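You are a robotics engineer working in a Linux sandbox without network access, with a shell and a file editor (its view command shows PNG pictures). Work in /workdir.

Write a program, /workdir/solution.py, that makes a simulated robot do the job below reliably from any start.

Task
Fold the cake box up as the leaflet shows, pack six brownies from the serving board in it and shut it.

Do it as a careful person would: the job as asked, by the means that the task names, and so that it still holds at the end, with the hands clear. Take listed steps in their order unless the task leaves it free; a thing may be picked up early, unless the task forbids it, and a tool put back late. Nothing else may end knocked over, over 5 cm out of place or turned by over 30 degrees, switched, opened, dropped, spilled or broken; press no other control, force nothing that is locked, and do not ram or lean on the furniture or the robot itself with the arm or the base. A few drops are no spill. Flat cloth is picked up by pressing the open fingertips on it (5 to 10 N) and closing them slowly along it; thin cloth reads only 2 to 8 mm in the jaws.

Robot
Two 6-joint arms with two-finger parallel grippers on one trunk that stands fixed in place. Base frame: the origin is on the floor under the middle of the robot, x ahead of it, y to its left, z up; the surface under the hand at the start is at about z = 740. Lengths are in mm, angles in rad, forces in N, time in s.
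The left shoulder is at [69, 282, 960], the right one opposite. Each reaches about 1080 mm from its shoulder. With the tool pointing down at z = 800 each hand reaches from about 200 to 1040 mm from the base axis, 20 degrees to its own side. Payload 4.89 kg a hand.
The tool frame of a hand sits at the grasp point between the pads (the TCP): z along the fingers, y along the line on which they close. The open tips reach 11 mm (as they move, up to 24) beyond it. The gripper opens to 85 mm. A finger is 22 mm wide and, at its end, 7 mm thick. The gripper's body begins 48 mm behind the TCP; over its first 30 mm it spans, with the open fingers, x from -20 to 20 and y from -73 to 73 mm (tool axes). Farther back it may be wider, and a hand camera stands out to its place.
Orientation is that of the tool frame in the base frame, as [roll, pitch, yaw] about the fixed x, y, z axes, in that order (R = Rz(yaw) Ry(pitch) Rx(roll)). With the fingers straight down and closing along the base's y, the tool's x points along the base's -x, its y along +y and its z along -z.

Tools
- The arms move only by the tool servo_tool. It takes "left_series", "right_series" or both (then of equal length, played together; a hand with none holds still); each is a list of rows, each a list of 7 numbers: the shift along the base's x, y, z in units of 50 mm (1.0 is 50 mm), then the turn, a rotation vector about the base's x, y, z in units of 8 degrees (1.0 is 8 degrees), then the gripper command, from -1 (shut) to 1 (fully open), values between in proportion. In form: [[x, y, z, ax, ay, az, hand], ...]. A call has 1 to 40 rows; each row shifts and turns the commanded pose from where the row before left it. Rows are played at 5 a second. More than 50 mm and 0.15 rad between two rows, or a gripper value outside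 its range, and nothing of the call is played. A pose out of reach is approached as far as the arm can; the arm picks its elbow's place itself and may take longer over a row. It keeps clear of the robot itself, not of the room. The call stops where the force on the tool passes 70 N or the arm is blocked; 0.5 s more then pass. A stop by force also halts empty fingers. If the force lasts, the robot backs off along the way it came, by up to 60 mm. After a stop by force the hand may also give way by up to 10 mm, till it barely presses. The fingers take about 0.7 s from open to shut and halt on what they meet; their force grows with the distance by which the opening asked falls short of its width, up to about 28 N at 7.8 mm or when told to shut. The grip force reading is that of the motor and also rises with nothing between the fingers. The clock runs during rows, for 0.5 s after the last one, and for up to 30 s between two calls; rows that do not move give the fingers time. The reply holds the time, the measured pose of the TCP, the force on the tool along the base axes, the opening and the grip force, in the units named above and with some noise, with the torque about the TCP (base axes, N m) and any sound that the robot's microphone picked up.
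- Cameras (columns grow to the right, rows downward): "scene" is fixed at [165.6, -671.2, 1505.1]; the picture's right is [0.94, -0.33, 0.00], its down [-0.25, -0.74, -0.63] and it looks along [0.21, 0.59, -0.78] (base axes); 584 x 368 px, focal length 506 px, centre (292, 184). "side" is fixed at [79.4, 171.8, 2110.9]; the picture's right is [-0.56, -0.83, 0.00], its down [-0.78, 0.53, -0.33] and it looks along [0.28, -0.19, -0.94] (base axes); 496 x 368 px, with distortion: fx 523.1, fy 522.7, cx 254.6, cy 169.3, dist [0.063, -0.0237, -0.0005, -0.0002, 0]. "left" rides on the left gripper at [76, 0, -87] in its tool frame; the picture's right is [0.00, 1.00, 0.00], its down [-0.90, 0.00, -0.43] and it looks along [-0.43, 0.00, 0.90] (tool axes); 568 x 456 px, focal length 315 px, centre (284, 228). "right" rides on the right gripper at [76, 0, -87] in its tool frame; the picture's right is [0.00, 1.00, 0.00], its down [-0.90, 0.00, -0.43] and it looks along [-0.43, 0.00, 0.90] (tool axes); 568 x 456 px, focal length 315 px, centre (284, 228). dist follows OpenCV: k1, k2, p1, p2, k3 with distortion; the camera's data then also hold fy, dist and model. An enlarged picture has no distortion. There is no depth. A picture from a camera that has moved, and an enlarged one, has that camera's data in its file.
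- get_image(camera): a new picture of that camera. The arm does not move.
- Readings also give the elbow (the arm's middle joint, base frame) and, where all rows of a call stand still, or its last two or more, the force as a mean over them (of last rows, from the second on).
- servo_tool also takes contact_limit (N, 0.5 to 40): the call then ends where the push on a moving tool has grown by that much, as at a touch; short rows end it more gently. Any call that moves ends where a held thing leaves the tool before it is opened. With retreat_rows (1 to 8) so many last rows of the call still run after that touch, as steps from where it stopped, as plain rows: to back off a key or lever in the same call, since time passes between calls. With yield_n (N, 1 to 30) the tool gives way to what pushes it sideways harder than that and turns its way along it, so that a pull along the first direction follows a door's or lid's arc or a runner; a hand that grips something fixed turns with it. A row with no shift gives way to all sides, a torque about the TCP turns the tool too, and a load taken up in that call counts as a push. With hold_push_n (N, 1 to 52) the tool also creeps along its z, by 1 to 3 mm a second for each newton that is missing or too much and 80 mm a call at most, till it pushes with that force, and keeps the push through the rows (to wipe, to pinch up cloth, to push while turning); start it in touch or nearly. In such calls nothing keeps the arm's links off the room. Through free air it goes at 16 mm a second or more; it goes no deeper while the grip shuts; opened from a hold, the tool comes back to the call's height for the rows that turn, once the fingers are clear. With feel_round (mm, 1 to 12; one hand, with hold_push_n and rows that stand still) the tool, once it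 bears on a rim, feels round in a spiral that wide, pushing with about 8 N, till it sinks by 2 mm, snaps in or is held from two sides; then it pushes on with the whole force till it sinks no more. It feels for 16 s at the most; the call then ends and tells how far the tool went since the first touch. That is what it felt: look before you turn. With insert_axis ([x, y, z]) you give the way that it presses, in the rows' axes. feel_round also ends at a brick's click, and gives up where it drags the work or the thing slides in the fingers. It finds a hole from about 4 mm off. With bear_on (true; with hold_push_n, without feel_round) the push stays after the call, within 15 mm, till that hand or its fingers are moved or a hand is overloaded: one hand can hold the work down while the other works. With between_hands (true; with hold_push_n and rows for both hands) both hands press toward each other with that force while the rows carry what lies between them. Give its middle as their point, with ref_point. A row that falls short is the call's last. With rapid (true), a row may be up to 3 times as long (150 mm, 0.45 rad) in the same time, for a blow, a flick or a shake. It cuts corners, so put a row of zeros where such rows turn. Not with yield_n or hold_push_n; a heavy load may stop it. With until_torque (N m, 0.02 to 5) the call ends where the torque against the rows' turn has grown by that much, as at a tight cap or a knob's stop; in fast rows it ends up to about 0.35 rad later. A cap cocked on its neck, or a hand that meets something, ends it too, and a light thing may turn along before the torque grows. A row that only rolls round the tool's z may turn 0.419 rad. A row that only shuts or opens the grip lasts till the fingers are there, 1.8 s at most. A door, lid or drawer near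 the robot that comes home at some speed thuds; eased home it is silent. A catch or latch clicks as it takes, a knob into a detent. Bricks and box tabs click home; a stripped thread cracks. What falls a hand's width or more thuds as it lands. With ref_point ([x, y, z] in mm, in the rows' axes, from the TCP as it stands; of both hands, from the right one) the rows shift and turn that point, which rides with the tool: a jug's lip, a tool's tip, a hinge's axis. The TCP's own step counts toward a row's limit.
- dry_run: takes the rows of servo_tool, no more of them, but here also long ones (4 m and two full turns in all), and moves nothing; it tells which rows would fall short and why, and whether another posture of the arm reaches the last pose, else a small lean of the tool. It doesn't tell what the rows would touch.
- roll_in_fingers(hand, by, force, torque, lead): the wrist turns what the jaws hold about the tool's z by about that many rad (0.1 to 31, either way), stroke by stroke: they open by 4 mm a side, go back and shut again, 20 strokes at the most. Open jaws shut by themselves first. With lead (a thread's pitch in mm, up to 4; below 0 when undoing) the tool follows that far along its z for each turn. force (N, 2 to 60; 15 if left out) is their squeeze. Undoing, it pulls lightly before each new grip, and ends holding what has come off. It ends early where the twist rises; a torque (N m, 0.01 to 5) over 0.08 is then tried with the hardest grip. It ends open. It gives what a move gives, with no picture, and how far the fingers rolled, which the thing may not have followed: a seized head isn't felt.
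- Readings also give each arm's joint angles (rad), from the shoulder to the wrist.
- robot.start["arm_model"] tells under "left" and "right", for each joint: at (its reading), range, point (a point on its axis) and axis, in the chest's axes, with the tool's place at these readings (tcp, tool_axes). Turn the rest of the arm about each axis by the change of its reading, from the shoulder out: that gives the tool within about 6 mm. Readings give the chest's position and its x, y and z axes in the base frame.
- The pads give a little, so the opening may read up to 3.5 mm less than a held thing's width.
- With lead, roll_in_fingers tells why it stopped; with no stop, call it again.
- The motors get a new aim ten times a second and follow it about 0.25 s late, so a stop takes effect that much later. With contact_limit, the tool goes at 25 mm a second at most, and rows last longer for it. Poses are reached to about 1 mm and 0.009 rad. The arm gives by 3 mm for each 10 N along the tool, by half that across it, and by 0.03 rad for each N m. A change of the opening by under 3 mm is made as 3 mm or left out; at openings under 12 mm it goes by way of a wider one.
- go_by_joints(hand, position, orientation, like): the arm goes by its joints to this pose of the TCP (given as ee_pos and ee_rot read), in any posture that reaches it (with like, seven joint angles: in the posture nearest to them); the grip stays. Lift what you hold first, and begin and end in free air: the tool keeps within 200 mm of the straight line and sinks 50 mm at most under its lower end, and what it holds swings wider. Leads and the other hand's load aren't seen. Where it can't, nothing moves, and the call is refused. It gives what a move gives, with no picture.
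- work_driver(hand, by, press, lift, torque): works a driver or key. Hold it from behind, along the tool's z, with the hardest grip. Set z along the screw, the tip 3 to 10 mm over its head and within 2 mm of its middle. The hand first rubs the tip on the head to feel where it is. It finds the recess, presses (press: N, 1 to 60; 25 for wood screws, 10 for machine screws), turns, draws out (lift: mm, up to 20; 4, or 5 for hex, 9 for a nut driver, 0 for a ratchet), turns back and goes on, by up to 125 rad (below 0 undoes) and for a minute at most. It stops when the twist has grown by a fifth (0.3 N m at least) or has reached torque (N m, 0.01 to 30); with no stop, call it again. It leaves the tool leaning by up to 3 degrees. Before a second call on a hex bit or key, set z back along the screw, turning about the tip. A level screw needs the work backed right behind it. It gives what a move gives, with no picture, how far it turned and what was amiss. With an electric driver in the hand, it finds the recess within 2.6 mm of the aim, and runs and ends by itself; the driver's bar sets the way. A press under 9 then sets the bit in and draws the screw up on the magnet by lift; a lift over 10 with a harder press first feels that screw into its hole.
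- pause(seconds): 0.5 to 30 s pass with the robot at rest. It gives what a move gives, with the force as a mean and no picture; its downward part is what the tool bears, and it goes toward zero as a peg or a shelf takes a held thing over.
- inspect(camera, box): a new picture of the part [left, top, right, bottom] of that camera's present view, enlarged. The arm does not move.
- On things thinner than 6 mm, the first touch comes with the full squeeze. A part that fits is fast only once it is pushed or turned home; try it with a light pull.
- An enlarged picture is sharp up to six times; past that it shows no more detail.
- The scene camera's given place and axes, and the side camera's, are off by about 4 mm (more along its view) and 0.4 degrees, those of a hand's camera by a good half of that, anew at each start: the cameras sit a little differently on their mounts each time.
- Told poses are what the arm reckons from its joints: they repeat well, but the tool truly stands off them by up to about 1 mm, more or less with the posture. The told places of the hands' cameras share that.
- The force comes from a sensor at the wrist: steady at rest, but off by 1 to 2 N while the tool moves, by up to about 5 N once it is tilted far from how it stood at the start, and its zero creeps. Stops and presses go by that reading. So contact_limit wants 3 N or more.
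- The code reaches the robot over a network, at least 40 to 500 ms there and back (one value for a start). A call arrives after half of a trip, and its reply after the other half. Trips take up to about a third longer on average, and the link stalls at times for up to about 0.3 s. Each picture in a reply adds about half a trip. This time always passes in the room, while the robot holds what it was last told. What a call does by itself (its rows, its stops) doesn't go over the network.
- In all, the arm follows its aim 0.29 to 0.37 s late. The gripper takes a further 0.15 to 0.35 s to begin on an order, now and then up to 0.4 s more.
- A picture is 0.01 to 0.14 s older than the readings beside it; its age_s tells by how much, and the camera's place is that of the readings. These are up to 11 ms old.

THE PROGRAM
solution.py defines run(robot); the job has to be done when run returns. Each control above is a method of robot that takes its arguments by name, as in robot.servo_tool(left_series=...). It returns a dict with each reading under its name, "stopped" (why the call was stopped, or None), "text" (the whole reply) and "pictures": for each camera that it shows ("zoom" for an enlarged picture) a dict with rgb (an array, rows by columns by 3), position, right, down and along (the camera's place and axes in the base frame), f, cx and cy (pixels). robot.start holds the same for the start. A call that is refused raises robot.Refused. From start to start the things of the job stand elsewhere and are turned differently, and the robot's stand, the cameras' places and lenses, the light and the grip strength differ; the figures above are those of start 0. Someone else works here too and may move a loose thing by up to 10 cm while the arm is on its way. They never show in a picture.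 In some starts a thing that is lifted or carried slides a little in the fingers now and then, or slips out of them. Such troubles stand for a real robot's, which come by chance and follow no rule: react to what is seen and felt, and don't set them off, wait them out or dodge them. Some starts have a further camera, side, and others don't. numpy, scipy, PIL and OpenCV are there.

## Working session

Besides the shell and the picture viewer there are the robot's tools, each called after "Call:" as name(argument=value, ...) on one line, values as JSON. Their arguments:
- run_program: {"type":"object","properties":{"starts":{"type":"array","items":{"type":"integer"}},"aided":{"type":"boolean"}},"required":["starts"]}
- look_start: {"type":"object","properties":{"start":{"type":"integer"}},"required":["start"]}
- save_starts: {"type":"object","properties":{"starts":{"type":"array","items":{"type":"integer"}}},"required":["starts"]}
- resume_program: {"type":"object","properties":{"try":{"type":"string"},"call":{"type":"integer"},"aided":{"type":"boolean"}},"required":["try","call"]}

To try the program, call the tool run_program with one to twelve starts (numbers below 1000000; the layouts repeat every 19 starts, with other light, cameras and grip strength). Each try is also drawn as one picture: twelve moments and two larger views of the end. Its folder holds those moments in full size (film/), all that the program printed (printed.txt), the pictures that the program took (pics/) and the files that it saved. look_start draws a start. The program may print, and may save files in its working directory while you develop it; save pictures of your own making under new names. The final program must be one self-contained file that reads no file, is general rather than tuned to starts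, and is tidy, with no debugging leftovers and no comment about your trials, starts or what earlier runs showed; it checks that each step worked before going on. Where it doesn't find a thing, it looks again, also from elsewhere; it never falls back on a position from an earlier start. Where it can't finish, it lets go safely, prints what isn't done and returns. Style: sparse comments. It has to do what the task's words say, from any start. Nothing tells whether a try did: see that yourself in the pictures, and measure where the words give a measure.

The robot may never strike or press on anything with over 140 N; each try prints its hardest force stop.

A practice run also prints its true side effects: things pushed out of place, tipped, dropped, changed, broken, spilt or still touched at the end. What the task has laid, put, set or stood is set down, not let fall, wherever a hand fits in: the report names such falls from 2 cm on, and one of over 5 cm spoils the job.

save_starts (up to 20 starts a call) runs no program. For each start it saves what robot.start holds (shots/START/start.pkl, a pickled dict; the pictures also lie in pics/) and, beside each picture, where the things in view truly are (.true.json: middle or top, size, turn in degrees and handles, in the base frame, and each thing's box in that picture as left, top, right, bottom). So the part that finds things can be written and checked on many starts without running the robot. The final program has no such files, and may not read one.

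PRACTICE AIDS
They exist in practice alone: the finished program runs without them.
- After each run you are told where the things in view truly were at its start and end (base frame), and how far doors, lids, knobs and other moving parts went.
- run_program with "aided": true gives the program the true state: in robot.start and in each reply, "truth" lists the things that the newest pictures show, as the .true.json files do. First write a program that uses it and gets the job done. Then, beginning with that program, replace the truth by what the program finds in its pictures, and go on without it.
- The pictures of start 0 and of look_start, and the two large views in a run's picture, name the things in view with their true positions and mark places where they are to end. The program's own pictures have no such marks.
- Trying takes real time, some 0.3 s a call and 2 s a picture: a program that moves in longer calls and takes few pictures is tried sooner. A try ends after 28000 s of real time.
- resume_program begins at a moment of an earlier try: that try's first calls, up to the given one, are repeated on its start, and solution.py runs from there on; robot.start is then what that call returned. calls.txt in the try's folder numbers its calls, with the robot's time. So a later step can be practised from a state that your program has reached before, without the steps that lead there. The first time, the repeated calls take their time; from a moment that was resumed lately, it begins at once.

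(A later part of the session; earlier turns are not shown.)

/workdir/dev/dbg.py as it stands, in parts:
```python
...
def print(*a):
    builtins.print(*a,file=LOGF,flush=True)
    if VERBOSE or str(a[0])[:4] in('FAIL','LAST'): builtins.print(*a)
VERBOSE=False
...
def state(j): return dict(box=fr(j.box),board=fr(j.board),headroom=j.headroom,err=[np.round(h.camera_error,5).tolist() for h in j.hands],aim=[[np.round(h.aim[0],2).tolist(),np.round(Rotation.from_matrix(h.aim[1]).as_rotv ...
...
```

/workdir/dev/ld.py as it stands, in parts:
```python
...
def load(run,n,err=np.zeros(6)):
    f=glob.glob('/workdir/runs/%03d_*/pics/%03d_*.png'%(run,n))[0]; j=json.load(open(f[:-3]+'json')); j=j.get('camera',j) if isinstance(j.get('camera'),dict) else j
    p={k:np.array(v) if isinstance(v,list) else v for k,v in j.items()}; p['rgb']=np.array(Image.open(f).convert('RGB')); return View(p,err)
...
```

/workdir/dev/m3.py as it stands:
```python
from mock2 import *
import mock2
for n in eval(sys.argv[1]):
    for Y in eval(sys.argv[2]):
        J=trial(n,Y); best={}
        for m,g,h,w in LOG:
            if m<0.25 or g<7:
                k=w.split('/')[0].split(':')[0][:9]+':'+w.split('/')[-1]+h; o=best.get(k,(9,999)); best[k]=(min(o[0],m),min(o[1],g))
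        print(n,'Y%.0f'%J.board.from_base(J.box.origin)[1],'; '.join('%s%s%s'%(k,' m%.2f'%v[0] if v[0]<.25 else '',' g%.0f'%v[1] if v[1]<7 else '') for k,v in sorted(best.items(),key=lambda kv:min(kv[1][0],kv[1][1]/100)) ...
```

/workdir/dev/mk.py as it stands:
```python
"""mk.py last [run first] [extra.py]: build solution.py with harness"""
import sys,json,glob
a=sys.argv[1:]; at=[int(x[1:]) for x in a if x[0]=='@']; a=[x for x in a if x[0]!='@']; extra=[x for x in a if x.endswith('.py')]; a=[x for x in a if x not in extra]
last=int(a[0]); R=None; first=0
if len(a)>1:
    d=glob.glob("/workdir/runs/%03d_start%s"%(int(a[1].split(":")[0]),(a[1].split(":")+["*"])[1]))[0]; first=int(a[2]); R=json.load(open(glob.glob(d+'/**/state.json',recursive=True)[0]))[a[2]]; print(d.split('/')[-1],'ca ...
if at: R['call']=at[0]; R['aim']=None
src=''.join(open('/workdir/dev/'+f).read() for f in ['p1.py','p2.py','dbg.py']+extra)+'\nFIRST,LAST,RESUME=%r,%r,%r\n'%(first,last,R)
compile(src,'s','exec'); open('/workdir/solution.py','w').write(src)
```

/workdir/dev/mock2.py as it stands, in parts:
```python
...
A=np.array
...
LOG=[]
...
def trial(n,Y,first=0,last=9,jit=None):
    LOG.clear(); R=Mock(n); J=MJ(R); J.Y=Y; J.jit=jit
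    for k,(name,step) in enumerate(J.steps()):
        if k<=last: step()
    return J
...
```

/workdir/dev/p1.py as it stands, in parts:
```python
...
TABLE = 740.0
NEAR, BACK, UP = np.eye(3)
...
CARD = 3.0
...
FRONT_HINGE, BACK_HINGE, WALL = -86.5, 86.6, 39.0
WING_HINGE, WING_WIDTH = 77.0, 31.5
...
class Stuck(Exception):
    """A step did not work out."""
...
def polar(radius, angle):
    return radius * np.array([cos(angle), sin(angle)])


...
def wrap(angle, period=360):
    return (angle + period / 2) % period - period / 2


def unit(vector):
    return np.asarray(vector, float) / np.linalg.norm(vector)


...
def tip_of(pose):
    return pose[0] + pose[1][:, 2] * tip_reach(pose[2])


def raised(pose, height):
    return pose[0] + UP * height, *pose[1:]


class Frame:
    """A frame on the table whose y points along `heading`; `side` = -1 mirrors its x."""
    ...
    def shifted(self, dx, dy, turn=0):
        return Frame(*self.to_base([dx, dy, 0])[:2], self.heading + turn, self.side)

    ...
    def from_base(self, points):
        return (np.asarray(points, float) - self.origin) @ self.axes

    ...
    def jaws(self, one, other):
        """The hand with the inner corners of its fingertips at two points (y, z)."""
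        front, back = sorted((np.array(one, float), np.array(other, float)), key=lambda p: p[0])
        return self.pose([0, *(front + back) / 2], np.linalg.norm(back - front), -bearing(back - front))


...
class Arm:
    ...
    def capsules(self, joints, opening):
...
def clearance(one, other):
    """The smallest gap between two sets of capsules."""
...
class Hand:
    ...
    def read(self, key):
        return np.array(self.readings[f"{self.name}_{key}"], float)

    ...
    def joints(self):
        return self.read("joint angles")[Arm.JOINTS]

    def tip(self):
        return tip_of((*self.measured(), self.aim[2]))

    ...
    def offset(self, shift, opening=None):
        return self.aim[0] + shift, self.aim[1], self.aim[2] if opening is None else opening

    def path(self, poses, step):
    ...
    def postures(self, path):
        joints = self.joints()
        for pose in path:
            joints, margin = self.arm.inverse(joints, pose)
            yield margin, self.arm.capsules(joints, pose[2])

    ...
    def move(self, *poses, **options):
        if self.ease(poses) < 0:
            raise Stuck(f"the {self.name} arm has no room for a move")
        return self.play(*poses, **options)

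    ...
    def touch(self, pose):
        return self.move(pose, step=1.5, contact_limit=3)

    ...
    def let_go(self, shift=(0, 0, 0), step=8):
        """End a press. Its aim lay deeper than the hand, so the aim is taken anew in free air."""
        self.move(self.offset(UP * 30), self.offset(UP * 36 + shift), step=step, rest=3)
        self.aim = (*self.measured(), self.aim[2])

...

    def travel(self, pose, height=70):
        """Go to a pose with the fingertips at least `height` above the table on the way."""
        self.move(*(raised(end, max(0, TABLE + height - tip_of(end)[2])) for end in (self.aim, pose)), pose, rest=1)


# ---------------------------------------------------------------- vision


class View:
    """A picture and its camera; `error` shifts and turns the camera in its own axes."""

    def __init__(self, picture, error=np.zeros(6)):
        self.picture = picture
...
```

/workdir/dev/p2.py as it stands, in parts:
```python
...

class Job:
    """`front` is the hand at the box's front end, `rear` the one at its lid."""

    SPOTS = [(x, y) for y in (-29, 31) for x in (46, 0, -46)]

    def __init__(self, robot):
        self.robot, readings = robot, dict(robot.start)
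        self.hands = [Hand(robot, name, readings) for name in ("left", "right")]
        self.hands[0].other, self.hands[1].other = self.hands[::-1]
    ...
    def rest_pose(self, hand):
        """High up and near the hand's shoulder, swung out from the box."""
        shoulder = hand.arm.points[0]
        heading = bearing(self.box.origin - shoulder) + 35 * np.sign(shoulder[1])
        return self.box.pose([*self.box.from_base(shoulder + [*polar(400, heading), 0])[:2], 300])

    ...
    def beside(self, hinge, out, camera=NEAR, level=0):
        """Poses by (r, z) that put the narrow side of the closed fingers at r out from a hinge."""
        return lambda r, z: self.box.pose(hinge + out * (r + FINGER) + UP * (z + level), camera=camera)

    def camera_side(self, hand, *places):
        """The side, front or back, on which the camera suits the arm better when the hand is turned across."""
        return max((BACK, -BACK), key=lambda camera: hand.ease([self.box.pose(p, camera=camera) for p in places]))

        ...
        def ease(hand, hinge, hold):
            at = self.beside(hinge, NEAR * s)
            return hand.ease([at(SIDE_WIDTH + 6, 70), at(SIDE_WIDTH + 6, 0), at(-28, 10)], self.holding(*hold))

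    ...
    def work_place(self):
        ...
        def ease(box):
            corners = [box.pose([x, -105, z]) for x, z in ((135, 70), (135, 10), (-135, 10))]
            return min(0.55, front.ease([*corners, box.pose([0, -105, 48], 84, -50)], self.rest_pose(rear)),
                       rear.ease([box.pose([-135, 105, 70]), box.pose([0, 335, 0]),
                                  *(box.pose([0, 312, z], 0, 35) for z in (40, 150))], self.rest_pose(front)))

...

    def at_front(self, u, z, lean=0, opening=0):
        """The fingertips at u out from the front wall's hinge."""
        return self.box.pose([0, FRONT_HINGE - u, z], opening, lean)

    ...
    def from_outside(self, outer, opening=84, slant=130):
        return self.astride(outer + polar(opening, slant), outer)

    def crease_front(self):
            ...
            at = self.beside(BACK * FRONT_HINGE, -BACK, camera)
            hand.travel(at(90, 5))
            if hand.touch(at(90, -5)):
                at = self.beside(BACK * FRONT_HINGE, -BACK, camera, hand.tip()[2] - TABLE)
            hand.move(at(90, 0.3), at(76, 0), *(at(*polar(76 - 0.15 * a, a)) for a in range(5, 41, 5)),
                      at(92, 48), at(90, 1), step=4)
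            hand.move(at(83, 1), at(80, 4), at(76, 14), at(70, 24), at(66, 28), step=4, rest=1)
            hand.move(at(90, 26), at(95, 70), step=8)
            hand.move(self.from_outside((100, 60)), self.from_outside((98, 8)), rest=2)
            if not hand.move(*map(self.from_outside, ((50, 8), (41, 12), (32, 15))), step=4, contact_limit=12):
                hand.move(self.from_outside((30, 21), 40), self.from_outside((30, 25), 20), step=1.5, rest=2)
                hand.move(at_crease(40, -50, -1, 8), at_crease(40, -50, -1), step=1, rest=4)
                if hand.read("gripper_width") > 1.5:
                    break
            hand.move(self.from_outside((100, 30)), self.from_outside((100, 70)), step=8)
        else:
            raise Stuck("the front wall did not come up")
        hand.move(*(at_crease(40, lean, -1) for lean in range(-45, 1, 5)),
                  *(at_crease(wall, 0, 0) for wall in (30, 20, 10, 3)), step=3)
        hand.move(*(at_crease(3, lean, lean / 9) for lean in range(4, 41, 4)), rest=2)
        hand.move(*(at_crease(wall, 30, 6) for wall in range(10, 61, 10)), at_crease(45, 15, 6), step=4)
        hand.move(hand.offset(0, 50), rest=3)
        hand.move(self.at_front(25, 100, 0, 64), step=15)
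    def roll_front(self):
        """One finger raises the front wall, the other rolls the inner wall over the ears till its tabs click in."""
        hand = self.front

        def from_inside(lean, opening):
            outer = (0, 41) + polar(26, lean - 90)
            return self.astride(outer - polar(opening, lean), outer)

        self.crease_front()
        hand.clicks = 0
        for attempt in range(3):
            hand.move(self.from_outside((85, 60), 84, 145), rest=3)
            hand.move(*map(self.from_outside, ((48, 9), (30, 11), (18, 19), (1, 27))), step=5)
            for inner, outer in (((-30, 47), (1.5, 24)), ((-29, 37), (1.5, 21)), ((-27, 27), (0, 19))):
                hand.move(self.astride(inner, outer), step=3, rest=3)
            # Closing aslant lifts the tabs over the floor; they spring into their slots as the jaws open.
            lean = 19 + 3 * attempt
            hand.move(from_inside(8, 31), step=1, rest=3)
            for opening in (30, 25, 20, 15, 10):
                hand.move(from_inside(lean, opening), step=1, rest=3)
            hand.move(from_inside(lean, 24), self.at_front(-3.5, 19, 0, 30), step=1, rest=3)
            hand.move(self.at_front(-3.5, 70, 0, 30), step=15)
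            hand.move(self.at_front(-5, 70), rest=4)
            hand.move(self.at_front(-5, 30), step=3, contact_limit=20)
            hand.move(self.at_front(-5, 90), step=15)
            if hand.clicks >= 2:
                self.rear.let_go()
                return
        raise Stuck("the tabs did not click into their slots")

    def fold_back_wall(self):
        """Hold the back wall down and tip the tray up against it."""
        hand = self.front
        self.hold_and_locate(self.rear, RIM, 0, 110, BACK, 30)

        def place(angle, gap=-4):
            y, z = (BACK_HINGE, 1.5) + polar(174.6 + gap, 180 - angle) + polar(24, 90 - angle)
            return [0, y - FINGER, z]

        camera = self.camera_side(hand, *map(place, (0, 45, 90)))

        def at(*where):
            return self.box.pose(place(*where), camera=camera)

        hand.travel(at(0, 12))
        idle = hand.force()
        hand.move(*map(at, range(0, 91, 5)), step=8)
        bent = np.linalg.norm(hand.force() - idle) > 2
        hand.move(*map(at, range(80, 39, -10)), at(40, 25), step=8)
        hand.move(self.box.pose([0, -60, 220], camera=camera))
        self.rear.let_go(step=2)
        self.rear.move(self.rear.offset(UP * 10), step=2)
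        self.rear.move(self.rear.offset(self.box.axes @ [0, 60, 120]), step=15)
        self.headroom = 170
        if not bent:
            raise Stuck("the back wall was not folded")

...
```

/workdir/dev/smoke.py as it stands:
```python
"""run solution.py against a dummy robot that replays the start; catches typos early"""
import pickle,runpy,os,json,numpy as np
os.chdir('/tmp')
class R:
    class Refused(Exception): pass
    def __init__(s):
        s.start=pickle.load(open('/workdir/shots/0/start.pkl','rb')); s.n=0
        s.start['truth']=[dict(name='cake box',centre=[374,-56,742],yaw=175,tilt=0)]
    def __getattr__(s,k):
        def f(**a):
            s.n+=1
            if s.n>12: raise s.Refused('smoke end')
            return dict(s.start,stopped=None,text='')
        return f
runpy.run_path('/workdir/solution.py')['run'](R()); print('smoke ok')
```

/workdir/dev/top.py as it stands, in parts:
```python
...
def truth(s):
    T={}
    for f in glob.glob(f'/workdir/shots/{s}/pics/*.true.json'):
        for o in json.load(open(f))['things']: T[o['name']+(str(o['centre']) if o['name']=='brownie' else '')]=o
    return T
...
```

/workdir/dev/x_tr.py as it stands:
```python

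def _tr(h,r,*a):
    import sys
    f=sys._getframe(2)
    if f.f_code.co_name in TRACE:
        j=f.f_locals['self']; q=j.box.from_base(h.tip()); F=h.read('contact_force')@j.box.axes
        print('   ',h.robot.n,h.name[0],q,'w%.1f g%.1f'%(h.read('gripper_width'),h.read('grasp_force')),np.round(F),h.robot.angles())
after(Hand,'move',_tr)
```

```bash
cd /workdir/dev; sed -i 's/((-30, 47), (1.5, 24)), ((-29, 37), (1.5, 21)), ((-27, 27), (0, 19))/((-30, 47), (1, 24)), ((-29, 37), (1, 21)), ((-27, 27), (0, 19))/' p2.py
cat top.py | head -20; grep -n "FAIL" ../runs/068_start26/log.txt
```

```text
import sys,cv2,json,glob,pickle,numpy as np
A=np.array
def proj(p,X):
    d=X-A(p['position']); z=d@A(p['along']); z=np.where(z>1,z,np.nan)
    return p['cx']+p['f']*(d@A(p['right']))/z, p['cy']+p['f']*(d@A(p['down']))/z
def truth(s):
    T={}
    for f in glob.glob(f'/workdir/shots/{s}/pics/*.true.json'):
        for o in json.load(open(f))['things']: T[o['name']+(str(o['centre']) if o['name']=='brownie' else '')]=o
    return T
if __name__=='__main__':
    ims=[]
    for s in range(19):
        T=truth(s); br=A([o['centre'][:2] for o in T.values() if o['name']=='brownie'])
        c=br.mean(0); d=np.linalg.svd(br-c)[2][0]; d*=np.sign(d[1]); n=A([d[1],-d[0]])
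        U,V=np.meshgrid(np.arange(520,-520,-3.4),np.arange(200,-560,-3.4)); P=c+U[...,None]*d+V[...,None]*n
        P=np.dstack([P,np.full(U.shape,741.)]); p=pickle.load(open(f'shots/{s}/start.pkl','rb'))['pictures']['scene']
        u,v=proj(p,P); im=cv2.remap(np.ascontiguousarray(p['rgb']),u.astype('f'),v.astype('f'),cv2.INTER_LINEAR)
        px=lambda q:(int((520-(q-c)@d)/3.4),int((200-(q-c)@n)/3.4))
        for q in ([60,420],[60,-420]): cv2.circle(im,px(A(q)),4,(0,0,255),-1)
71:FAIL Stuck('the left arm has no room for a move') call 191 bw=28 Lbe=83 Rbe=82 Rlidwg=93 Rs=89 [('fold_lid', 891), ('<genexpr>', 891), ('fold_panel', 633), ('travel', 293), ('move', 244)]
```

Call:
save_starts(starts=[19,20,21,22,23,24,25,26,27,28,29,30,31,32,33,34,35,36,37,38])

```text
shots/19: start.pkl, pics/000_scene.true.json, pics/000_right.true.json, pics/000_left.true.json, pics/000_side.true.json
shots/20: start.pkl, pics/000_scene.true.json, pics/000_right.true.json, pics/000_left.true.json, pics/000_side.true.json
shots/21: start.pkl, pics/000_scene.true.json, pics/000_right.true.json, pics/000_left.true.json, pics/000_side.true.json
shots/22: start.pkl, pics/000_scene.true.json, pics/000_right.true.json, pics/000_left.true.json, pics/000_side.true.json
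shots/23: start.pkl, pics/000_scene.true.json, pics/000_right.true.json, pics/000_left.true.json, pics/000_side.true.json
shots/24: start.pkl, pics/000_scene.true.json, pics/000_right.true.json, pics/000_left.true.json, pics/000_side.true.json
shots/25: start.pkl, pics/000_scene.true.json, pics/000_right.true.json, pics/000_left.true.json, pics/000_side.true.json
shots/26: start.pkl, pics/000_scene.true.json, pics/000_right.true.json, pics/000_left.true.json, pics/000_side.true.json
shots/27: start.pkl, pics/000_scene.true.json, pics/000_right.true.json, pics/000_left.true.json, pics/000_side.true.json
shots/28: start.pkl, pics/000_scene.true.json, pics/000_right.true.json, pics/000_left.true.json, pics/000_side.true.json
shots/29: start.pkl, pics/000_scene.true.json, pics/000_right.true.json, pics/000_left.true.json, pics/000_side.true.json
shots/30: start.pkl, pics/000_scene.true.json, pics/000_right.true.json, pics/000_left.true.json, pics/000_side.true.json
shots/31: start.pkl, pics/000_scene.true.json, pics/000_right.true.json, pics/000_left.true.json, pics/000_side.true.json
shots/32: start.pkl, pics/000_scene.true.json, pics/000_right.true.json, pics/000_left.true.json, pics/000_side.true.json
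shots/33: start.pkl, pics/000_scene.true.json, pics/000_right.true.json, pics/000_left.true.json, pics/000_side.true.json
shots/34: start.pkl, pics/000_scene.true.json, pics/000_right.true.json, pics/000_left.true.json, pics/000_side.true.json
shots/35: start.pkl, pics/000_scene.true.json, pics/000_right.true.json, pics/000_left.true.json, pics/000_side.true.json
shots/36: start.pkl, pics/000_scene.true.json, pics/000_right.true.json, pics/000_left.true.json, pics/000_side.true.json
shots/37: start.pkl, pics/000_scene.true.json, pics/000_right.true.json, pics/000_left.true.json, pics/000_side.true.json
shots/38: start.pkl, pics/000_scene.true.json, pics/000_right.true.json, pics/000_left.true.json, pics/000_side.true.json
```

Call:
save_starts(starts=[39,40,41,42,43,44,45,46,47,48,49,50,51,52,53,54,55,56,57,58])

```text
shots/39: start.pkl, pics/000_scene.true.json, pics/000_right.true.json, pics/000_left.true.json, pics/000_side.true.json
shots/40: start.pkl, pics/000_scene.true.json, pics/000_right.true.json, pics/000_left.true.json, pics/000_side.true.json
shots/41: start.pkl, pics/000_scene.true.json, pics/000_right.true.json, pics/000_left.true.json, pics/000_side.true.json
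shots/42: start.pkl, pics/000_scene.true.json, pics/000_right.true.json, pics/000_left.true.json, pics/000_side.true.json
shots/43: start.pkl, pics/000_scene.true.json, pics/000_right.true.json, pics/000_left.true.json, pics/000_side.true.json
shots/44: start.pkl, pics/000_scene.true.json, pics/000_right.true.json, pics/000_left.true.json, pics/000_side.true.json
shots/45: start.pkl, pics/000_scene.true.json, pics/000_right.true.json, pics/000_left.true.json, pics/000_side.true.json
shots/46: start.pkl, pics/000_scene.true.json, pics/000_right.true.json, pics/000_left.true.json, pics/000_side.true.json
shots/47: start.pkl, pics/000_scene.true.json, pics/000_right.true.json, pics/000_left.true.json, pics/000_side.true.json
shots/48: start.pkl, pics/000_scene.true.json, pics/000_right.true.json, pics/000_left.true.json, pics/000_side.true.json
shots/49: start.pkl, pics/000_scene.true.json, pics/000_right.true.json, pics/000_left.true.json, pics/000_side.true.json
shots/50: start.pkl, pics/000_scene.true.json, pics/000_right.true.json, pics/000_left.true.json, pics/000_side.true.json
shots/51: start.pkl, pics/000_scene.true.json, pics/000_right.true.json, pics/000_left.true.json, pics/000_side.true.json
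shots/52: start.pkl, pics/000_scene.true.json, pics/000_right.true.json, pics/000_left.true.json, pics/000_side.true.json
shots/53: start.pkl, pics/000_scene.true.json, pics/000_right.true.json, pics/000_left.true.json, pics/000_side.true.json
shots/54: start.pkl, pics/000_scene.true.json, pics/000_right.true.json, pics/000_left.true.json, pics/000_side.true.json
shots/55: start.pkl, pics/000_scene.true.json, pics/000_right.true.json, pics/000_left.true.json, pics/000_side.true.json
shots/56: start.pkl, pics/000_scene.true.json, pics/000_right.true.json, pics/000_left.true.json, pics/000_side.true.json
shots/57: start.pkl, pics/000_scene.true.json, pics/000_right.true.json, pics/000_left.true.json, pics/000_side.true.json
shots/58: start.pkl, pics/000_scene.true.json, pics/000_right.true.json, pics/000_left.true.json, pics/000_side.true.json
```

```bash
cd /workdir/dev; cat > geo.py <<'E'
from mock2 import *
rows=[]
for n in range(59):
    T=truth(n); b=T['cake box']; br=A([o['centre'][:2] for o in T.values() if o['name']=='brownie']); sb=T.get('serving board')
    blank=Frame(*b['centre'][:2],b['yaw']+90); side=-np.sign(blank.from_base([*br.mean(0),0])[0])
    rows.append((n%19,n,'%2d box(%4.0f,%4.0f) hd%4.0f s%+d board(%4.0f,%4.0f) %4.0f'%(n,*b['centre'][:2],wrap(b['yaw']+90),side,*(sb['centre'][:2] if sb else br.mean(0)),wrap(sb['yaw'],180) if sb else 999)))
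for k in range(19): print(' | '.join(r[2] for r in rows if r[0]==k and r[1]<57))
E
python geo.py; (time python m3.py "range(19,39)" "[0]" > /tmp/m_a.txt) 2>&1 | grep real & python m3.py "range(39,59)" "[0]" > /tmp/m_b.txt; wait; cat /tmp/m_a.txt /tmp/m_b.txt
```

```text
 0 box( 374, -56) hd -95 s+1 board( 548,   5)  999 | 19 box( 374, -56) hd -95 s+1 board( 548,   5)  999 | 38 box( 374, -56) hd -95 s+1 board( 548,   5)  999
 1 box( 567,  21) hd  40 s-1 board( 739, -74)  999 | 20 box( 567,  21) hd  40 s-1 board( 739, -74)  999 | 39 box( 567,  21) hd  40 s-1 board( 739, -74)  999
 2 box( 568,  36) hd-168 s+1 board( 762, -67)  999 | 21 box( 568,  36) hd-168 s+1 board( 762, -67)  999 | 40 box( 568,  36) hd-168 s+1 board( 764, -68)   43
 3 box( 659, 134) hd-157 s+1 board( 700,-114)  999 | 22 box( 659, 134) hd-157 s+1 board( 701,-115)   43 | 41 box( 659, 134) hd-157 s+1 board( 700,-114)  999
 4 box( 506, -77) hd -96 s+1 board( 736, -16)  999 | 23 box( 506, -78) hd -96 s+1 board( 736, -16)  999 | 42 box( 506, -77) hd -96 s+1 board( 736, -16)  999
 5 box( 694, 188) hd-132 s+1 board( 745, -46)  999 | 24 box( 694, 187) hd-133 s+1 board( 745, -46)  999 | 43 box( 694, 187) hd-133 s+1 board( 745, -46)  999
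 6 box( 414,  48) hd-117 s+1 board( 652,  -6)  -87 | 25 box( 414,  48) hd-117 s+1 board( 652,  -6)  -87 | 44 box( 414,  48) hd-117 s+1 board( 650,  -6)  999
 7 box( 604,  63) hd  39 s-1 board( 716,-137)   49 | 26 box( 604,  63) hd  39 s-1 board( 716,-137)   49 | 45 box( 604,  63) hd  39 s-1 board( 714,-136)  999
 8 box( 618,  30) hd-145 s+1 board( 767,-111)  999 | 27 box( 618,  30) hd-145 s+1 board( 767,-111)  999 | 46 box( 618,  30) hd-145 s+1 board( 767,-111)  999
 9 box( 500,   1) hd-129 s+1 board( 663,-169)  999 | 28 box( 500,   1) hd-129 s+1 board( 665,-170)   42 | 47 box( 500,   1) hd-129 s+1 board( 663,-169)  999
10 box( 617, 173) hd  23 s-1 board( 662, -52)  999 | 29 box( 617, 173) hd  23 s-1 board( 661, -50)   45 | 48 box( 617, 173) hd  23 s-1 board( 661, -50)   45
11 box( 423,-108) hd -57 s+1 board( 649,   1)  999 | 30 box( 423,-108) hd -57 s+1 board( 649,   1)  999 | 49 box( 423,-108) hd -57 s+1 board( 651,   1)  -86
12 box( 529, -12) hd-157 s+1 board( 704,-135)  999 | 31 box( 529, -12) hd-157 s+1 board( 704,-135)  999 | 50 box( 529, -12) hd-157 s+1 board( 704,-135)  999
13 box( 742, 198) hd-135 s+1 board( 864,  26)  999 | 32 box( 742, 198) hd-135 s+1 board( 864,  26)  999 | 51 box( 742, 198) hd-135 s+1 board( 864,  26)  999
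14 box( 582, -19) hd-141 s+1 board( 668,-166)  999 | 33 box( 582, -19) hd-141 s+1 board( 668,-166)  999 | 52 box( 582, -19) hd-141 s+1 board( 668,-166)  999
15 box( 693,  57) hd-135 s+1 board( 767,-131)  999 | 34 box( 693,  57) hd-135 s+1 board( 767,-131)  999 | 53 box( 693,  57) hd-135 s+1 board( 767,-131)  999
16 box( 670, 213) hd  43 s-1 board( 762,  14)  999 | 35 box( 670, 213) hd  43 s-1 board( 762,  14)  999 | 54 box( 670, 213) hd  43 s-1 board( 762,  14)  999
17 box( 638, 193) hd-124 s+1 board( 700, -74)   47 | 36 box( 638, 193) hd-124 s+1 board( 700, -74)   47 | 55 box( 638, 193) hd-124 s+1 board( 700, -74)   47
18 box( 719, 202) hd-147 s+1 board( 778,  18)  999 | 37 box( 719, 202) hd-147 s+1 board( 778,  18)  999 | 56 box( 719, 202) hd-147 s+1 board( 778,  18)  999
real	1m5.617s
19 Y-50 fold_lid:fold_panel:148r m0.17; shut:tuck_in:522r m0.12; shut:tuck_in:521r m0.13; roll_fron:crease_front:324l m0.16
20 Y-0 
21 Y-30 roll_fron:crease_front:326l g1; shut:tuck_in:521r m0.22
22 Y-110 roll_fron:crease_front:326l g0; shut:tuck_in:521r m0.23
23 Y-10 
24 Y-50 roll_fron:crease_front:326l g2
25 Y-10 fold_lid:fold_panel:155r m0.25; fold_lid:fold_panel:150r m0.25
26 Y0 roll_fron:crease_front:315r m0.22
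27 Y-70 roll_fron:crease_front:326l g5; roll_fron:crease_front:315l m0.12
28 Y-170 roll_fron:crease_front:326l g-0; shut:tuck_in:521r m0.23; roll_fron:crease_front:315l m0.25
29 Y-0 
30 Y-10 
31 Y-150 
32 Y-10 fold_back:step_aside:30l m-2.28; fold_back:look:37l m-2.28; pack_one:pack_one:458l m-1.89; pack_one:pack_one:459l m-1.89
33 Y-170 roll_fron:crease_front:326l g3; shut:tuck_in:521r m0.23
34 Y-90 
35 Y-33 
36 Y-110 roll_fron:crease_front:326l g5
37 Y-10 roll_fron:crease_front:326l g-9
38 Y-50 fold_lid:fold_panel:148r m0.17; shut:tuck_in:522r m0.12; shut:tuck_in:521r m0.13; roll_fron:crease_front:324l m0.16
39 Y-0 
40 Y-30 roll_fron:crease_front:326l g1; shut:tuck_in:521r m0.22
41 Y-110 roll_fron:crease_front:326l g0; shut:tuck_in:521r m0.23
42 Y-10 
43 Y-50 roll_fron:crease_front:326l g2
44 Y-10 fold_lid:fold_panel:155r m0.25; fold_lid:fold_panel:150r m0.25
45 Y0 roll_fron:crease_front:315r m0.22
46 Y-70 roll_fron:crease_front:326l g5; roll_fron:crease_front:315l m0.12
47 Y-170 roll_fron:crease_front:326l g-0; shut:tuck_in:521r m0.23; roll_fron:crease_front:315l m0.25
48 Y-0 
49 Y-10 
50 Y-150 
51 Y-10 roll_fron:crease_front:315l m-1.00; roll_fron:crease_front:326l g-1; roll_fron:crease_front:316l m0.18; shut:tuck_in:526l m0.19
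52 Y-170 roll_fron:crease_front:326l g3; shut:tuck_in:521r m0.23
53 Y-90 
54 Y-28 fold_back:fold_back_wall:377r m0.23; shut:tuck_in:521l m0.22
55 Y-110 roll_fron:crease_front:326l g5
56 Y-10 roll_fron:crease_front:326l g-8
57 Y-50 fold_lid:fold_panel:148r m0.17; shut:tuck_in:522r m0.12; shut:tuck_in:521r m0.13; roll_fron:crease_front:324l m0.16
58 Y-0 
```

```bash
cd /workdir; tail -22 runs/068_start26/log.txt | cut -c1-200; python - <<'E'
import json,glob
S=json.load(open(glob.glob('/workdir/runs/068_start26/**/state.json',recursive=True)[0]))
for k,v in S.items(): print(k,v['box'],v['board'],v['call'])
E
```

```text
    138 r [  1.2 -72.   23.6] w29.0 g4.4 [-1. -3.  5.] bw=1 fw=90 inw=26 Lbe=84 Lfe=92 Rbe=82 Rfe=90 wtop=97
    139 r [  1.1 -73.7  13.6] w31.5 g1.9 [1. 1. 4.] bw=1 fw=91 inw=47 Lbe=84 Lfe=90 Rbe=82 Rfe=90 wtop=99
    140 r [  1.2 -77.4  13.5] w32.9 g12.9 [0. 7. 5.] bw=1 fw=91 inw=56 Lbe=84 Lfe=90 Rbe=82 Rfe=90 wtop=98
    141 r [  1.2 -80.2  14.3] w27.6 g8.2 [-0.  3.  7.] bw=1 fw=90 inw=80 Lbe=84 Lfe=90 Rbe=82 Rfe=90 wtop=82
    142 r [  1.4 -83.5  14.9] w22.0 g7.4 [1. 3. 6.] bw=1 fw=90 inw=100 Lbe=84 Lfe=90 Rbe=82 Rfe=90 wtop=71
    143 r [  1.3 -86.1  15. ] w17.5 g8.2 [2. 3. 4.] bw=1 fw=90 inw=105 Lbe=84 Lfe=90 Rbe=82 Rfe=90 wtop=76
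    144 r [  0.9 -86.   14.7] w16.8 g22.0 [ 0. 10.  0.] bw=1 fw=91 inw=105 Lbe=84 Lfe=90 Rbe=82 Rfe=90 wtop=76
   145 heard: click, click
    145 r [  0.2 -83.3  18.5] w28.3 g0.1 [-1.  0. -0.] bw=1 fw=89 inw=96 Lbe=84 Lfe=90 Rbe=82 Rfe=90 wtop=82
    146 r [  0.7 -83.8  69.5] w28.3 g0.1 [-0. -0. -0.] bw=1 fw=89 inw=96 Lbe=84 Lfe=90 Rbe=82 Rfe=90 wtop=82
    147 r [  0.5 -81.9  68.9] w0.0 g26.1 [ 0.  0. -0.] bw=1 fw=89 inw=96 Lbe=84 Lfe=90 Rbe=81 Rfe=90 wtop=82
    148 r [  0.4 -80.9  42.5] w0.0 g26.4 [-0.  1.  2.] bw=1 fw=89 inw=90 Lbe=84 Lfe=90 Rbe=81 Rfe=90 wtop=89
    149 r [ -0.1 -82.3  89.9] w0.0 g25.9 [-0.  0. -0.] bw=1 fw=89 inw=90 Lbe=84 Ls=89 Rbe=81 Rs=90 wtop=89
DONE 3 the front wall call 150 t430 fw=89 inw=90 Lbe=84 Ls=89 Rbe=81 Rfe=90 wtop=89
  loc 157 r [-0.4 -0.6] 0.2 f26 Lbe=84 Ls=89 lid=1 Rbe=81 Rs=90
  boxmove 160 [567.  -8.] [625.  56.]
  boxmove 162 [625.  56.] [578.   4.]
DONE 4 the back wall call 166 t478 fw=89 inw=90 Lbe=83 Lfe=90 Rbe=83 Rfe=90 wtop=90
  loc 176 r [  4.4 -20.9] 0.6 f16 fw=89 inw=90 Lbe=83 Lfe=90 Ls=89 Rfe=90 Rs=89 wtop=90
  loc 182 l [-2.2 -0.2] 0.6 f42 bw=29 Lbe=83 Rbe=82 Rlidwg=1 Rs=89
  panel 191 True bw=28 Lbe=83 Rbe=82 Rlidwg=93 Rs=89
FAIL Stuck('the left arm has no room for a move') call 191 bw=28 Lbe=83 Rbe=82 Rlidwg=93 Rs=89 [('fold_lid', 891), ('<genexpr>', 891), ('fold_panel', 633), ('travel', 293), ('move', 244)]
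1 [605.68, 63.21, 39.38, -1] [712.64, -135.2, 49.42, -1] 16
2 [566.96, -8.63, 48.62, -1] [712.64, -135.2, 49.42, -1] 86
3 [567.7, -8.67, 48.35, -1] [712.64, -135.2, 49.42, -1] 121
4 [567.7, -8.67, 48.35, -1] [712.64, -135.2, 49.42, -1] 150
5 [566.09, -7.28, 47.75, -1] [712.64, -135.2, 49.42, -1] 166
```

View /workdir/runs/068_start26/film.png

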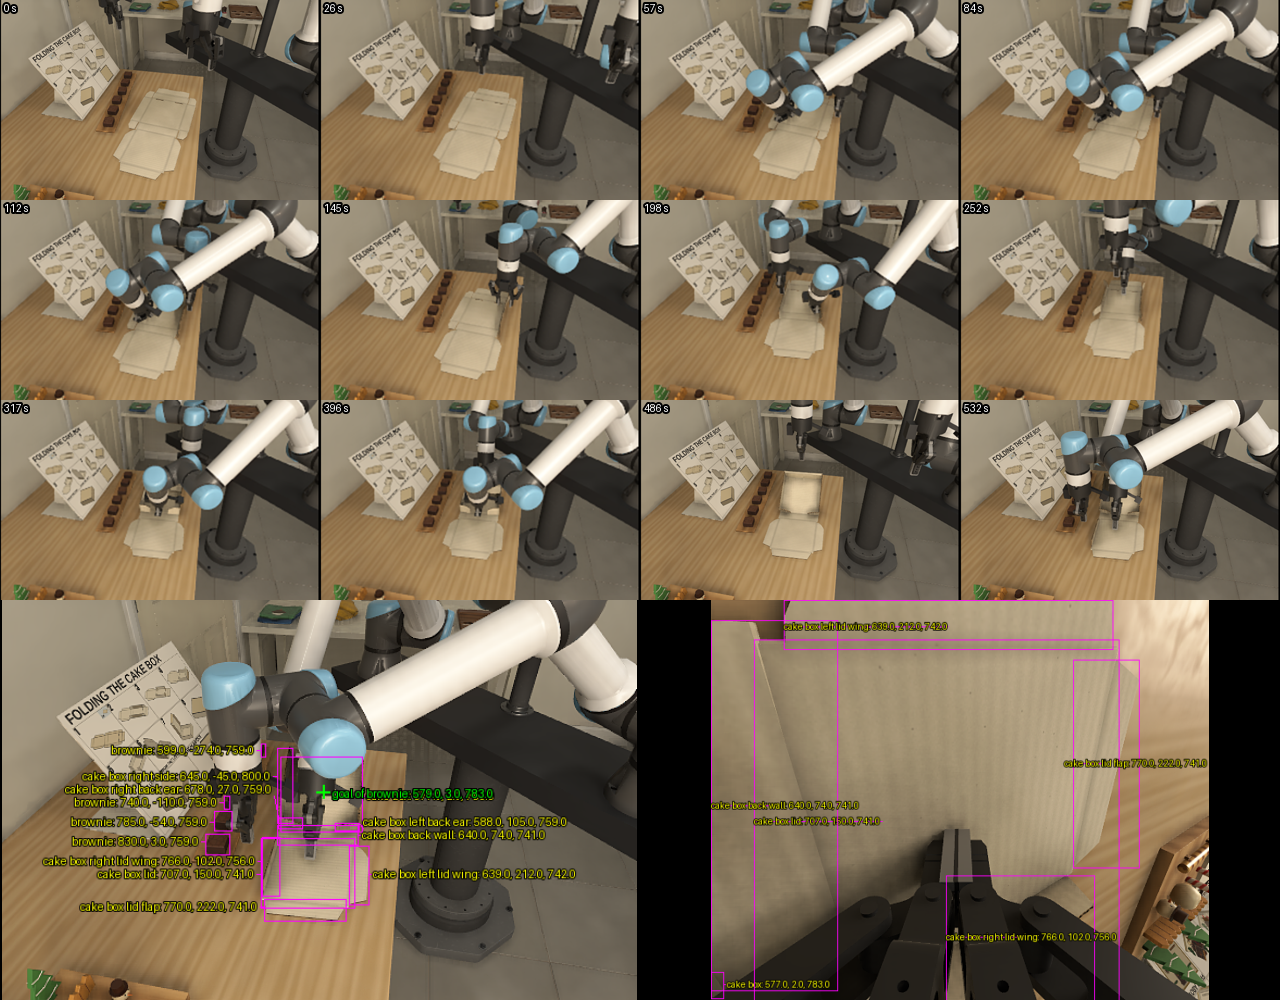

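```bash
cd /workdir/dev; cat > x_exp.py <<'E'
TRACE=[]; VERBOSE=True
def fl(self):
    h=self.rear
    print([ (k,np.round(np.array(v),2).tolist()) for k,v in h.readings.items() if 'joint' in k])
    print('tips',self.box.from_base(h.tip()),self.box.from_base(h.other.tip()))
    at=self.beside(NEAR*WING_HINGE+BACK*220,NEAR)
    pose=at(WING_WIDTH+6,5)
    poses=[raised(end,max(0,TABLE+70-tip_of(end)[2])) for end in (h.aim,pose)]+[pose]
    ob=h.other.arm.capsules(h.other.joints(),0)
    for m,sh in h.postures(h.path(poses,40)):
        g=[(clearance((sh[0][i:i+1],sh[1][i:i+1]),(ob[0][k:k+1],ob[1][k:k+1])),i,k) for i in range(14) for k in range(14)]
        print('%.2f'%m,min(g))
Job.fold_lid=fl
E
python mk.py 5 68:26 5 @191 x_tr.py x_exp.py && python smoke.py | tail -1
```

```text
068_start26 call 166
smoke ok
```

Call:
resume_program(try="068_start26", call=191, aided=true)

```text
start 26: the program ran to its end; ended at 533 s after 1 calls; force stops 0; side effects: brownie box front is still touched; brownie box lid is still touched; picture: runs/083_start26/film.png
truly, at the start (base frame, mm): cake box middle [604.0, 63.0, 742.0], turned -51.0 degrees; brownie middle [644.0, -217.0, 759.0], turned -133.0 degrees; cake box inside top [606.0, 64.0, 743.0], turned -51.0 degrees; brownie middle [599.0, -274.0, 759.0], turned -129.0 degrees; brownie middle [740.0, -110.0, 759.0], turned -130.0 degrees; brownie middle [830.0, 3.0, 759.0], turned -128.0 degrees; brownie middle [785.0, -54.0, 759.0], turned -135.0 degrees; brownie middle [689.0, -161.0, 759.0], turned -126.0 degrees; leaflet middle [821.0, -295.0, 873.0], turned -137.0 degrees; cake box left back ear middle [622.0, 208.0, 742.0], turned to 0.0 degrees (shut 90.0, open 0.0); cake box left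 side middle [540.0, 141.0, 742.0], turned to -0.0 degrees (shut 90.0, open 0.0); serving board middle [716.0, -137.0, 744.0], turned -131.0 degrees; cake box left lid wing middle [709.0, 267.0, 741.0], turned to 0.0 degrees (shut 90.0, open 0.0); cake box back wall middle [687.0, 130.0, 742.0], turned to -0.1 degrees (shut 90.0, open 0.0); cake box lid middle [765.0, 194.0, 741.0], turned to 0.1 degrees (shut 90.0, open 0.0); cake box right front ear middle [585.0, -83.0, 742.0], turned to -0.0 degrees (shut 90.0, open 0.0)
truly, at the end (base frame, mm): cake box middle [577.0, 2.0, 783.0], turned -41.0 degrees; brownie middle [644.0, -217.0, 759.0], turned -133.0 degrees; cake box inside top [579.0, 3.0, 783.0], turned -41.0 degrees; brownie middle [599.0, -274.0, 759.0], turned -129.0 degrees; brownie middle [740.0, -110.0, 759.0], turned -130.0 degrees; brownie middle [830.0, 3.0, 759.0], turned -128.0 degrees; brownie middle [785.0, -54.0, 759.0], turned -135.0 degrees; brownie middle [689.0, -161.0, 759.0], turned -126.0 degrees; cake box lid middle [707.0, 150.0, 741.0], turned to 0.2 degrees (shut 90.0, open 0.0); cake box back wall middle [640.0, 74.0, 741.0], turned to 28.4 degrees (shut 90.0, open 0.0); cake box right lid wing middle [766.0, 102.0, 756.0], turned to 93.3 degrees (shut 90.0, open 0.0); cake box right back ear middle [678.0, 27.0, 759.0], turned to 81.6 degrees (shut 90.0, open 0.0); cake box left back ear middle [588.0, 105.0, 759.0], turned to 83.1 degrees (shut 90.0, open 0.0); cake box left lid wing middle [639.0, 212.0, 742.0], turned to 0.5 degrees (shut 90.0, open 0.0); cake box lid flap middle [770.0, 222.0, 741.0], turned to 0.2 degrees (shut 90.0, open 0.0); cake box right side middle [645.0, -45.0, 800.0], turned to 89.0 degrees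 (shut 90.0, open 0.0)
truly, parts that move: cake box left back ear turns from 90 (shut) to 0 (open) degrees: 0 at the start, -29.4 to 162.3 on the way, 83.1 at the end; cake box left side turns from 90 (shut) to 0 (open) degrees: -0 at the start, -0 to 147 on the way, 89 at the end; cake box left lid wing turns from 90 (shut) to 0 (open) degrees: 0 at the start, 0 to 0.5 on the way, 0.5 at the end; cake box back wall turns from 90 (shut) to 0 (open) degrees: -0.1 at the start, -0.3 to 89.7 on the way, 28.4 at the end; cake box lid turns from 90 (shut) to 0 (open) degrees: 0.1 at the start, -0.4 to 0.8 on the way, 0.2 at the end; cake box right front ear turns from 90 (shut) to 0 (open) degrees: -0 at the start, -67.9 to 156.1 on the way, 89.5 at the end; cake box right side turns from 90 (shut) to 0 (open) degrees: -0 at the start, -0 to 157.5 on the way, 89 at the end; cake box inner wall turns from 90 (shut) to 0 (open) degrees: 0 at the start, 0 to 104.8 on the way, 89.5 at the end
[('left_joint angles', [0.26, 0.92, 0.0, 1.03, 1.94, 1.57, -0.47]), ('right_joint angles', [0.49, 0.94, 0.0, 1.51, 3.02, 1.38, 1.28]), ("left joints allow a turn about the tool's z of", [2.44, -3.49])]
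tips [-111.6  223.2   70.7] [ -5.3 185.7   4.1]
0.74 (np.float64(58.713989250608066), 5, 2)
0.92 (np.float64(38.67981592994494), 5, 2)
1.00 (np.float64(6.143562276315379), 5, 8)
1.00 (np.float64(-1.8838975434040748), 5, 8)
1.00 (np.float64(25.80984284123327), 5, 8)
1.00 (np.float64(31.623263388003863), 5, 1)
1.00 (np.float64(46.55502571791658), 5, 1)
0.98 (np.float64(32.826614245129676), 5, 1)
0.97 (np.float64(31.952862755585585), 5, 1)
LAST 5 the lid's wings and flap call 192 t533 bw=28 Lbe=83 Rbe=82 Rlidwg=93 Rs=89
```

```bash
cd /workdir/dev; python - <<'E'
s=open('p1.py').read()
a=s.index('    def travel(self'); b=s.index('# ---------------------------------------------------------------- vision')
s=s[:a]+'''    def travel(self, pose, height=70):
        """Go to a pose, round the other hand and with the fingertips at least `height` up on the way."""
        ends = [raised(end, max(0, TABLE + height - tip_of(end)[2])) for end in (self.aim, pose)]
        ways = [[*ends, pose]]
        if self.ease(ways[0]) < 0.6:
            away = unit(((ends[0][0] + ends[1][0]) / 2 - self.other.aim[0]) * (1, 1, 0))
            ways += [[ends[0], *((end[0] + shift, *end[1:]) for end in ends), ends[1], pose]
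                     for shift in (away * 50, away * 100)]
        self.move(*max(ways, key=lambda way: self.ease(way) - len(way) / 50), rest=1)


'''+s[b:]
open('p1.py','w').write(s)
s=open('p2.py').read()
s=s.replace("hand.move(self.from_outside((100, 60)), self.from_outside((98, 8)), rest=2)","hand.move(self.from_outside((88, 50)), self.from_outside((88, 8)), rest=2)")
s=s.replace("hand.move(self.from_outside((100, 30)), self.from_outside((100, 70)), step=8)","hand.move(self.from_outside((88, 25)), self.from_outside((88, 50)), step=8)")
open('p2.py','w').write(s)
E
cat > m5.py <<'E'
from mock2 import *
import mock2
J=trial(int(sys.argv[1]),0)
k=0
for m,g,h,w in LOG:
    if (m<float(sys.argv[2]) or g<8) and k<12: print('%.2f %.0f'%(m,g),h,w); k+=1
E
python m5.py 32 0.25; echo; python m5.py 51 0.25; echo; python m5.py 37 0.25; sed -n '313,316p;375,380p' p2.py
```

```text
0.01 148 l roll_front:339/crease_front:315
0.24 147 l roll_front:339/crease_front:318
0.79 -1 l roll_front:339/crease_front:326
0.23 440 l pack_one:441
0.19 95 l shut:557/tuck_in:526
0.19 163 l shut:557/tuck_in:527

0.01 148 l roll_front:339/crease_front:315
0.24 147 l roll_front:339/crease_front:318
0.79 -1 l roll_front:339/crease_front:326
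0.23 440 l pack_one:441
0.19 95 l shut:557/tuck_in:526
0.19 163 l shut:557/tuck_in:527

0.81 -9 l roll_front:339/crease_front:326
            hand.move(at(83, 1), at(80, 4), at(76, 14), at(70, 24), at(66, 28), step=4, rest=1)
            hand.move(at(90, 26), at(95, 70), step=8)
            hand.move(self.from_outside((88, 50)), self.from_outside((88, 8)), rest=2)
            if not hand.move(*map(self.from_outside, ((50, 8), (41, 12), (32, 15))), step=4, contact_limit=12):
        hand.travel(at(0, 12))
        idle = hand.force()
        hand.move(*map(at, range(0, 91, 5)), step=8)
        bent = np.linalg.norm(hand.force() - idle) > 2
        hand.move(*map(at, range(80, 39, -10)), at(40, 25), step=8)
        hand.move(self.box.pose([0, -60, 220], camera=camera))
```

```bash
cd /workdir/dev; python - <<'E'
s=open('p2.py').read()
a=s.index('    def at_front(self'); b=s.index('    def fold_back_wall(self')
new='''    def lift_front_edge(self):
        """Stroke the inner wall's edge upward, till it stays high enough for a finger to pass under it."""
        hand = self.front
        camera = self.camera_side(hand, [0, -190, 0], [0, -150, 30])
        at = self.beside(BACK * FRONT_HINGE, -BACK, camera)
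        hand.travel(at(90, 5))
        if hand.touch(at(90, -5)):
            at = self.beside(BACK * FRONT_HINGE, -BACK, camera, hand.tip()[2] - TABLE)
        hand.move(at(90, 0.3), at(76, 0), *(at(*polar(76 - 0.15 * a, a)) for a in range(5, 41, 5)),
                  at(92, 48), at(90, 1), step=4)
        hand.move(at(83, 1), at(80, 4), at(76, 14), at(70, 24), at(66, 28), step=4, rest=1)
        hand.move(at(90, 26), at(95, 70), step=8)

    def crease_front(self):
        """Bend the crease at the wall's top far over, with the jaws as a splint on the crease next to it."""
        hand = self.front
        for _ in range(3):
            self.lift_front_edge()
            plane = max((FrontPlane(self.box, x) for x in (0, 40, -40)), key=lambda plane: min(
                0.6, hand.ease([plane.from_outside((88, 8)), plane.at_crease(3, 38, 4)])))
            hand.move(plane.from_outside((88, 50)), plane.from_outside((88, 8)), rest=2)
            if not hand.move(*map(plane.from_outside, ((50, 8), (41, 12), (32, 15))), step=4, contact_limit=12):
                hand.move(plane.from_outside((30, 21), 40), plane.from_outside((30, 25), 20), step=1.5, rest=2)
                hand.move(plane.at_crease(40, -50, -1, 8), plane.at_crease(40, -50, -1), step=1, rest=4)
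                if hand.read("gripper_width") > 1.5:
                    break
            hand.move(plane.from_outside((88, 25)), plane.from_outside((88, 50)), step=8)
        else:
            raise Stuck("the front wall did not come up")
        hand.move(*(plane.at_crease(40, lean, -1) for lean in range(-45, 1, 5)),
                  *(plane.at_crease(wall, 0, 0) for wall in (30, 20, 10, 3)), step=3)
        hand.move(*(plane.at_crease(3, lean, lean / 10) for lean in range(2, 39, 4)), rest=2)
        hand.move(*(plane.at_crease(wall, 32 - wall / 4, 5) for wall in range(10, 61, 10)),
                  plane.at_crease(45, 10, 5), step=4)
        hand.move(hand.offset(0, 50), rest=3)
        hand.move(plane.pose(25, 100, 0, 64), step=15)

    def roll_front(self):
        """One finger raises the front wall, the other rolls the inner wall over the ears till its tabs click in."""
        hand, plane = self.front, FrontPlane(self.box)
        self.crease_front()
        hand.clicks = 0
        for attempt in range(3):
            hand.move(plane.from_outside((85, 60), 84, 145), rest=3)
            hand.move(*map(plane.from_outside, ((48, 9), (30, 11), (18, 19), (1, 27))), step=5)
            # Past upright, the wall would push the ears in under the inner wall.
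            for inner, outer in (((-30, 47), (1, 24)), ((-29, 37), (1, 21)), ((-27, 27), (0, 19))):
                hand.move(plane.astride(inner, outer), step=3, rest=3)
            # Closing aslant lifts the tabs over the floor; they spring into their slots as the jaws open.
            lean = 19 + 3 * attempt
            hand.move(plane.from_inside(8, 31), step=1, rest=3)
            for opening in (30, 25, 20, 15, 10):
                hand.move(plane.from_inside(lean, opening), step=1, rest=3)
            hand.move(plane.from_inside(lean, 24), plane.pose(-3.5, 19, 0, 30), step=1, rest=3)
            hand.move(plane.pose(-3.5, 70, 0, 30), step=15)
            hand.move(plane.pose(-5, 70), rest=4)
            hand.move(plane.pose(-5, 30), step=3, contact_limit=20)
            hand.move(plane.pose(-5, 90), step=15)
            if hand.clicks >= 2:
                self.rear.let_go()
                return
        raise Stuck("the tabs did not click into their slots")

'''
s=s[:a]+new+s[b:]
cls='''class FrontPlane:
    """Poses of the hand by points (u, z), where u is measured out from the front wall's hinge."""

    def __init__(self, box, x=0):
        self.frame = box.shifted(x, FRONT_HINGE)

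    def pose(self, u, z, lean=0, opening=0):
        return self.frame.pose([0, -u, z], opening, lean)

    def at_crease(self, wall, lean, off, opening=0):
        """The fingertips `off` short of the crease at the top of the wall, which stands at the angle `wall`."""
        return self.pose(*polar(WALL, wall) + (0, CARD / 2) + polar(off, 90 + lean), lean, opening)

    def astride(self, inner, outer):
        return self.frame.jaws(*((-u, z) for u, z in (inner, outer)))

    def from_outside(self, outer, opening=84, slant=130):
        return self.astride(outer + polar(opening, slant), outer)

    def from_inside(self, lean, opening):
        """The outer finger leaning over the top of the upright wall."""
        outer = (0, 41) + polar(26, lean - 90)
        return self.astride(outer - polar(opening, lean), outer)


class Job:'''
s=s.replace('class Job:',cls,1)
s=s.replace("front.ease([*corners, box.pose([0, -105, 48], 84, -50)], self.rest_pose(rear))","front.ease([*corners, FrontPlane(box).from_outside((60, 8))], self.rest_pose(rear))")
open('p2.py','w').write(s)
E
python m3.py "range(0,10)" "[0]" > /tmp/m_a.txt & python m3.py "list(range(10,19))+[32,51]" "[0]" > /tmp/m_b.txt; wait; cat /tmp/m_a.txt /tmp/m_b.txt
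```

```text
0 Y-50 fold_lid:fold_panel:173r m0.17; shut:tuck_in:536r m0.12; shut:tuck_in:535r m0.12; roll_fron:roll_front:356l m0.16
1 Y-0 
2 Y-30 shut:tuck_in:535r m0.22
3 Y-110 shut:tuck_in:535r m0.23
4 Y-10 
5 Y-50 
6 Y-10 fold_lid:fold_panel:180r m0.25; fold_lid:fold_panel:175r m0.25
7 Y0 
8 Y-70 roll_fron:crease_front:332l m0.22
9 Y-170 shut:tuck_in:535r m0.23
10 Y-0 
11 Y-10 
12 Y-150 
13 Y-10 shut:tuck_in:540l m0.19; shut:tuck_in:541l m0.19; pack_one:pack_one:455l m0.23
14 Y-170 shut:tuck_in:535r m0.23
15 Y-90 
16 Y-28 fold_back:fold_back_wall:391r m0.23; shut:tuck_in:535l m0.22
17 Y-110 
18 Y-10 
32 Y-10 shut:tuck_in:540l m0.19; shut:tuck_in:541l m0.19; pack_one:pack_one:455l m0.23
51 Y-10 shut:tuck_in:540l m0.19; shut:tuck_in:541l m0.19; pack_one:pack_one:455l m0.23
```

```bash
cd /workdir/dev; python mk.py 7 x_tr.py x_roll.py && python smoke.py | tail -1
```

```text
smoke ok
```

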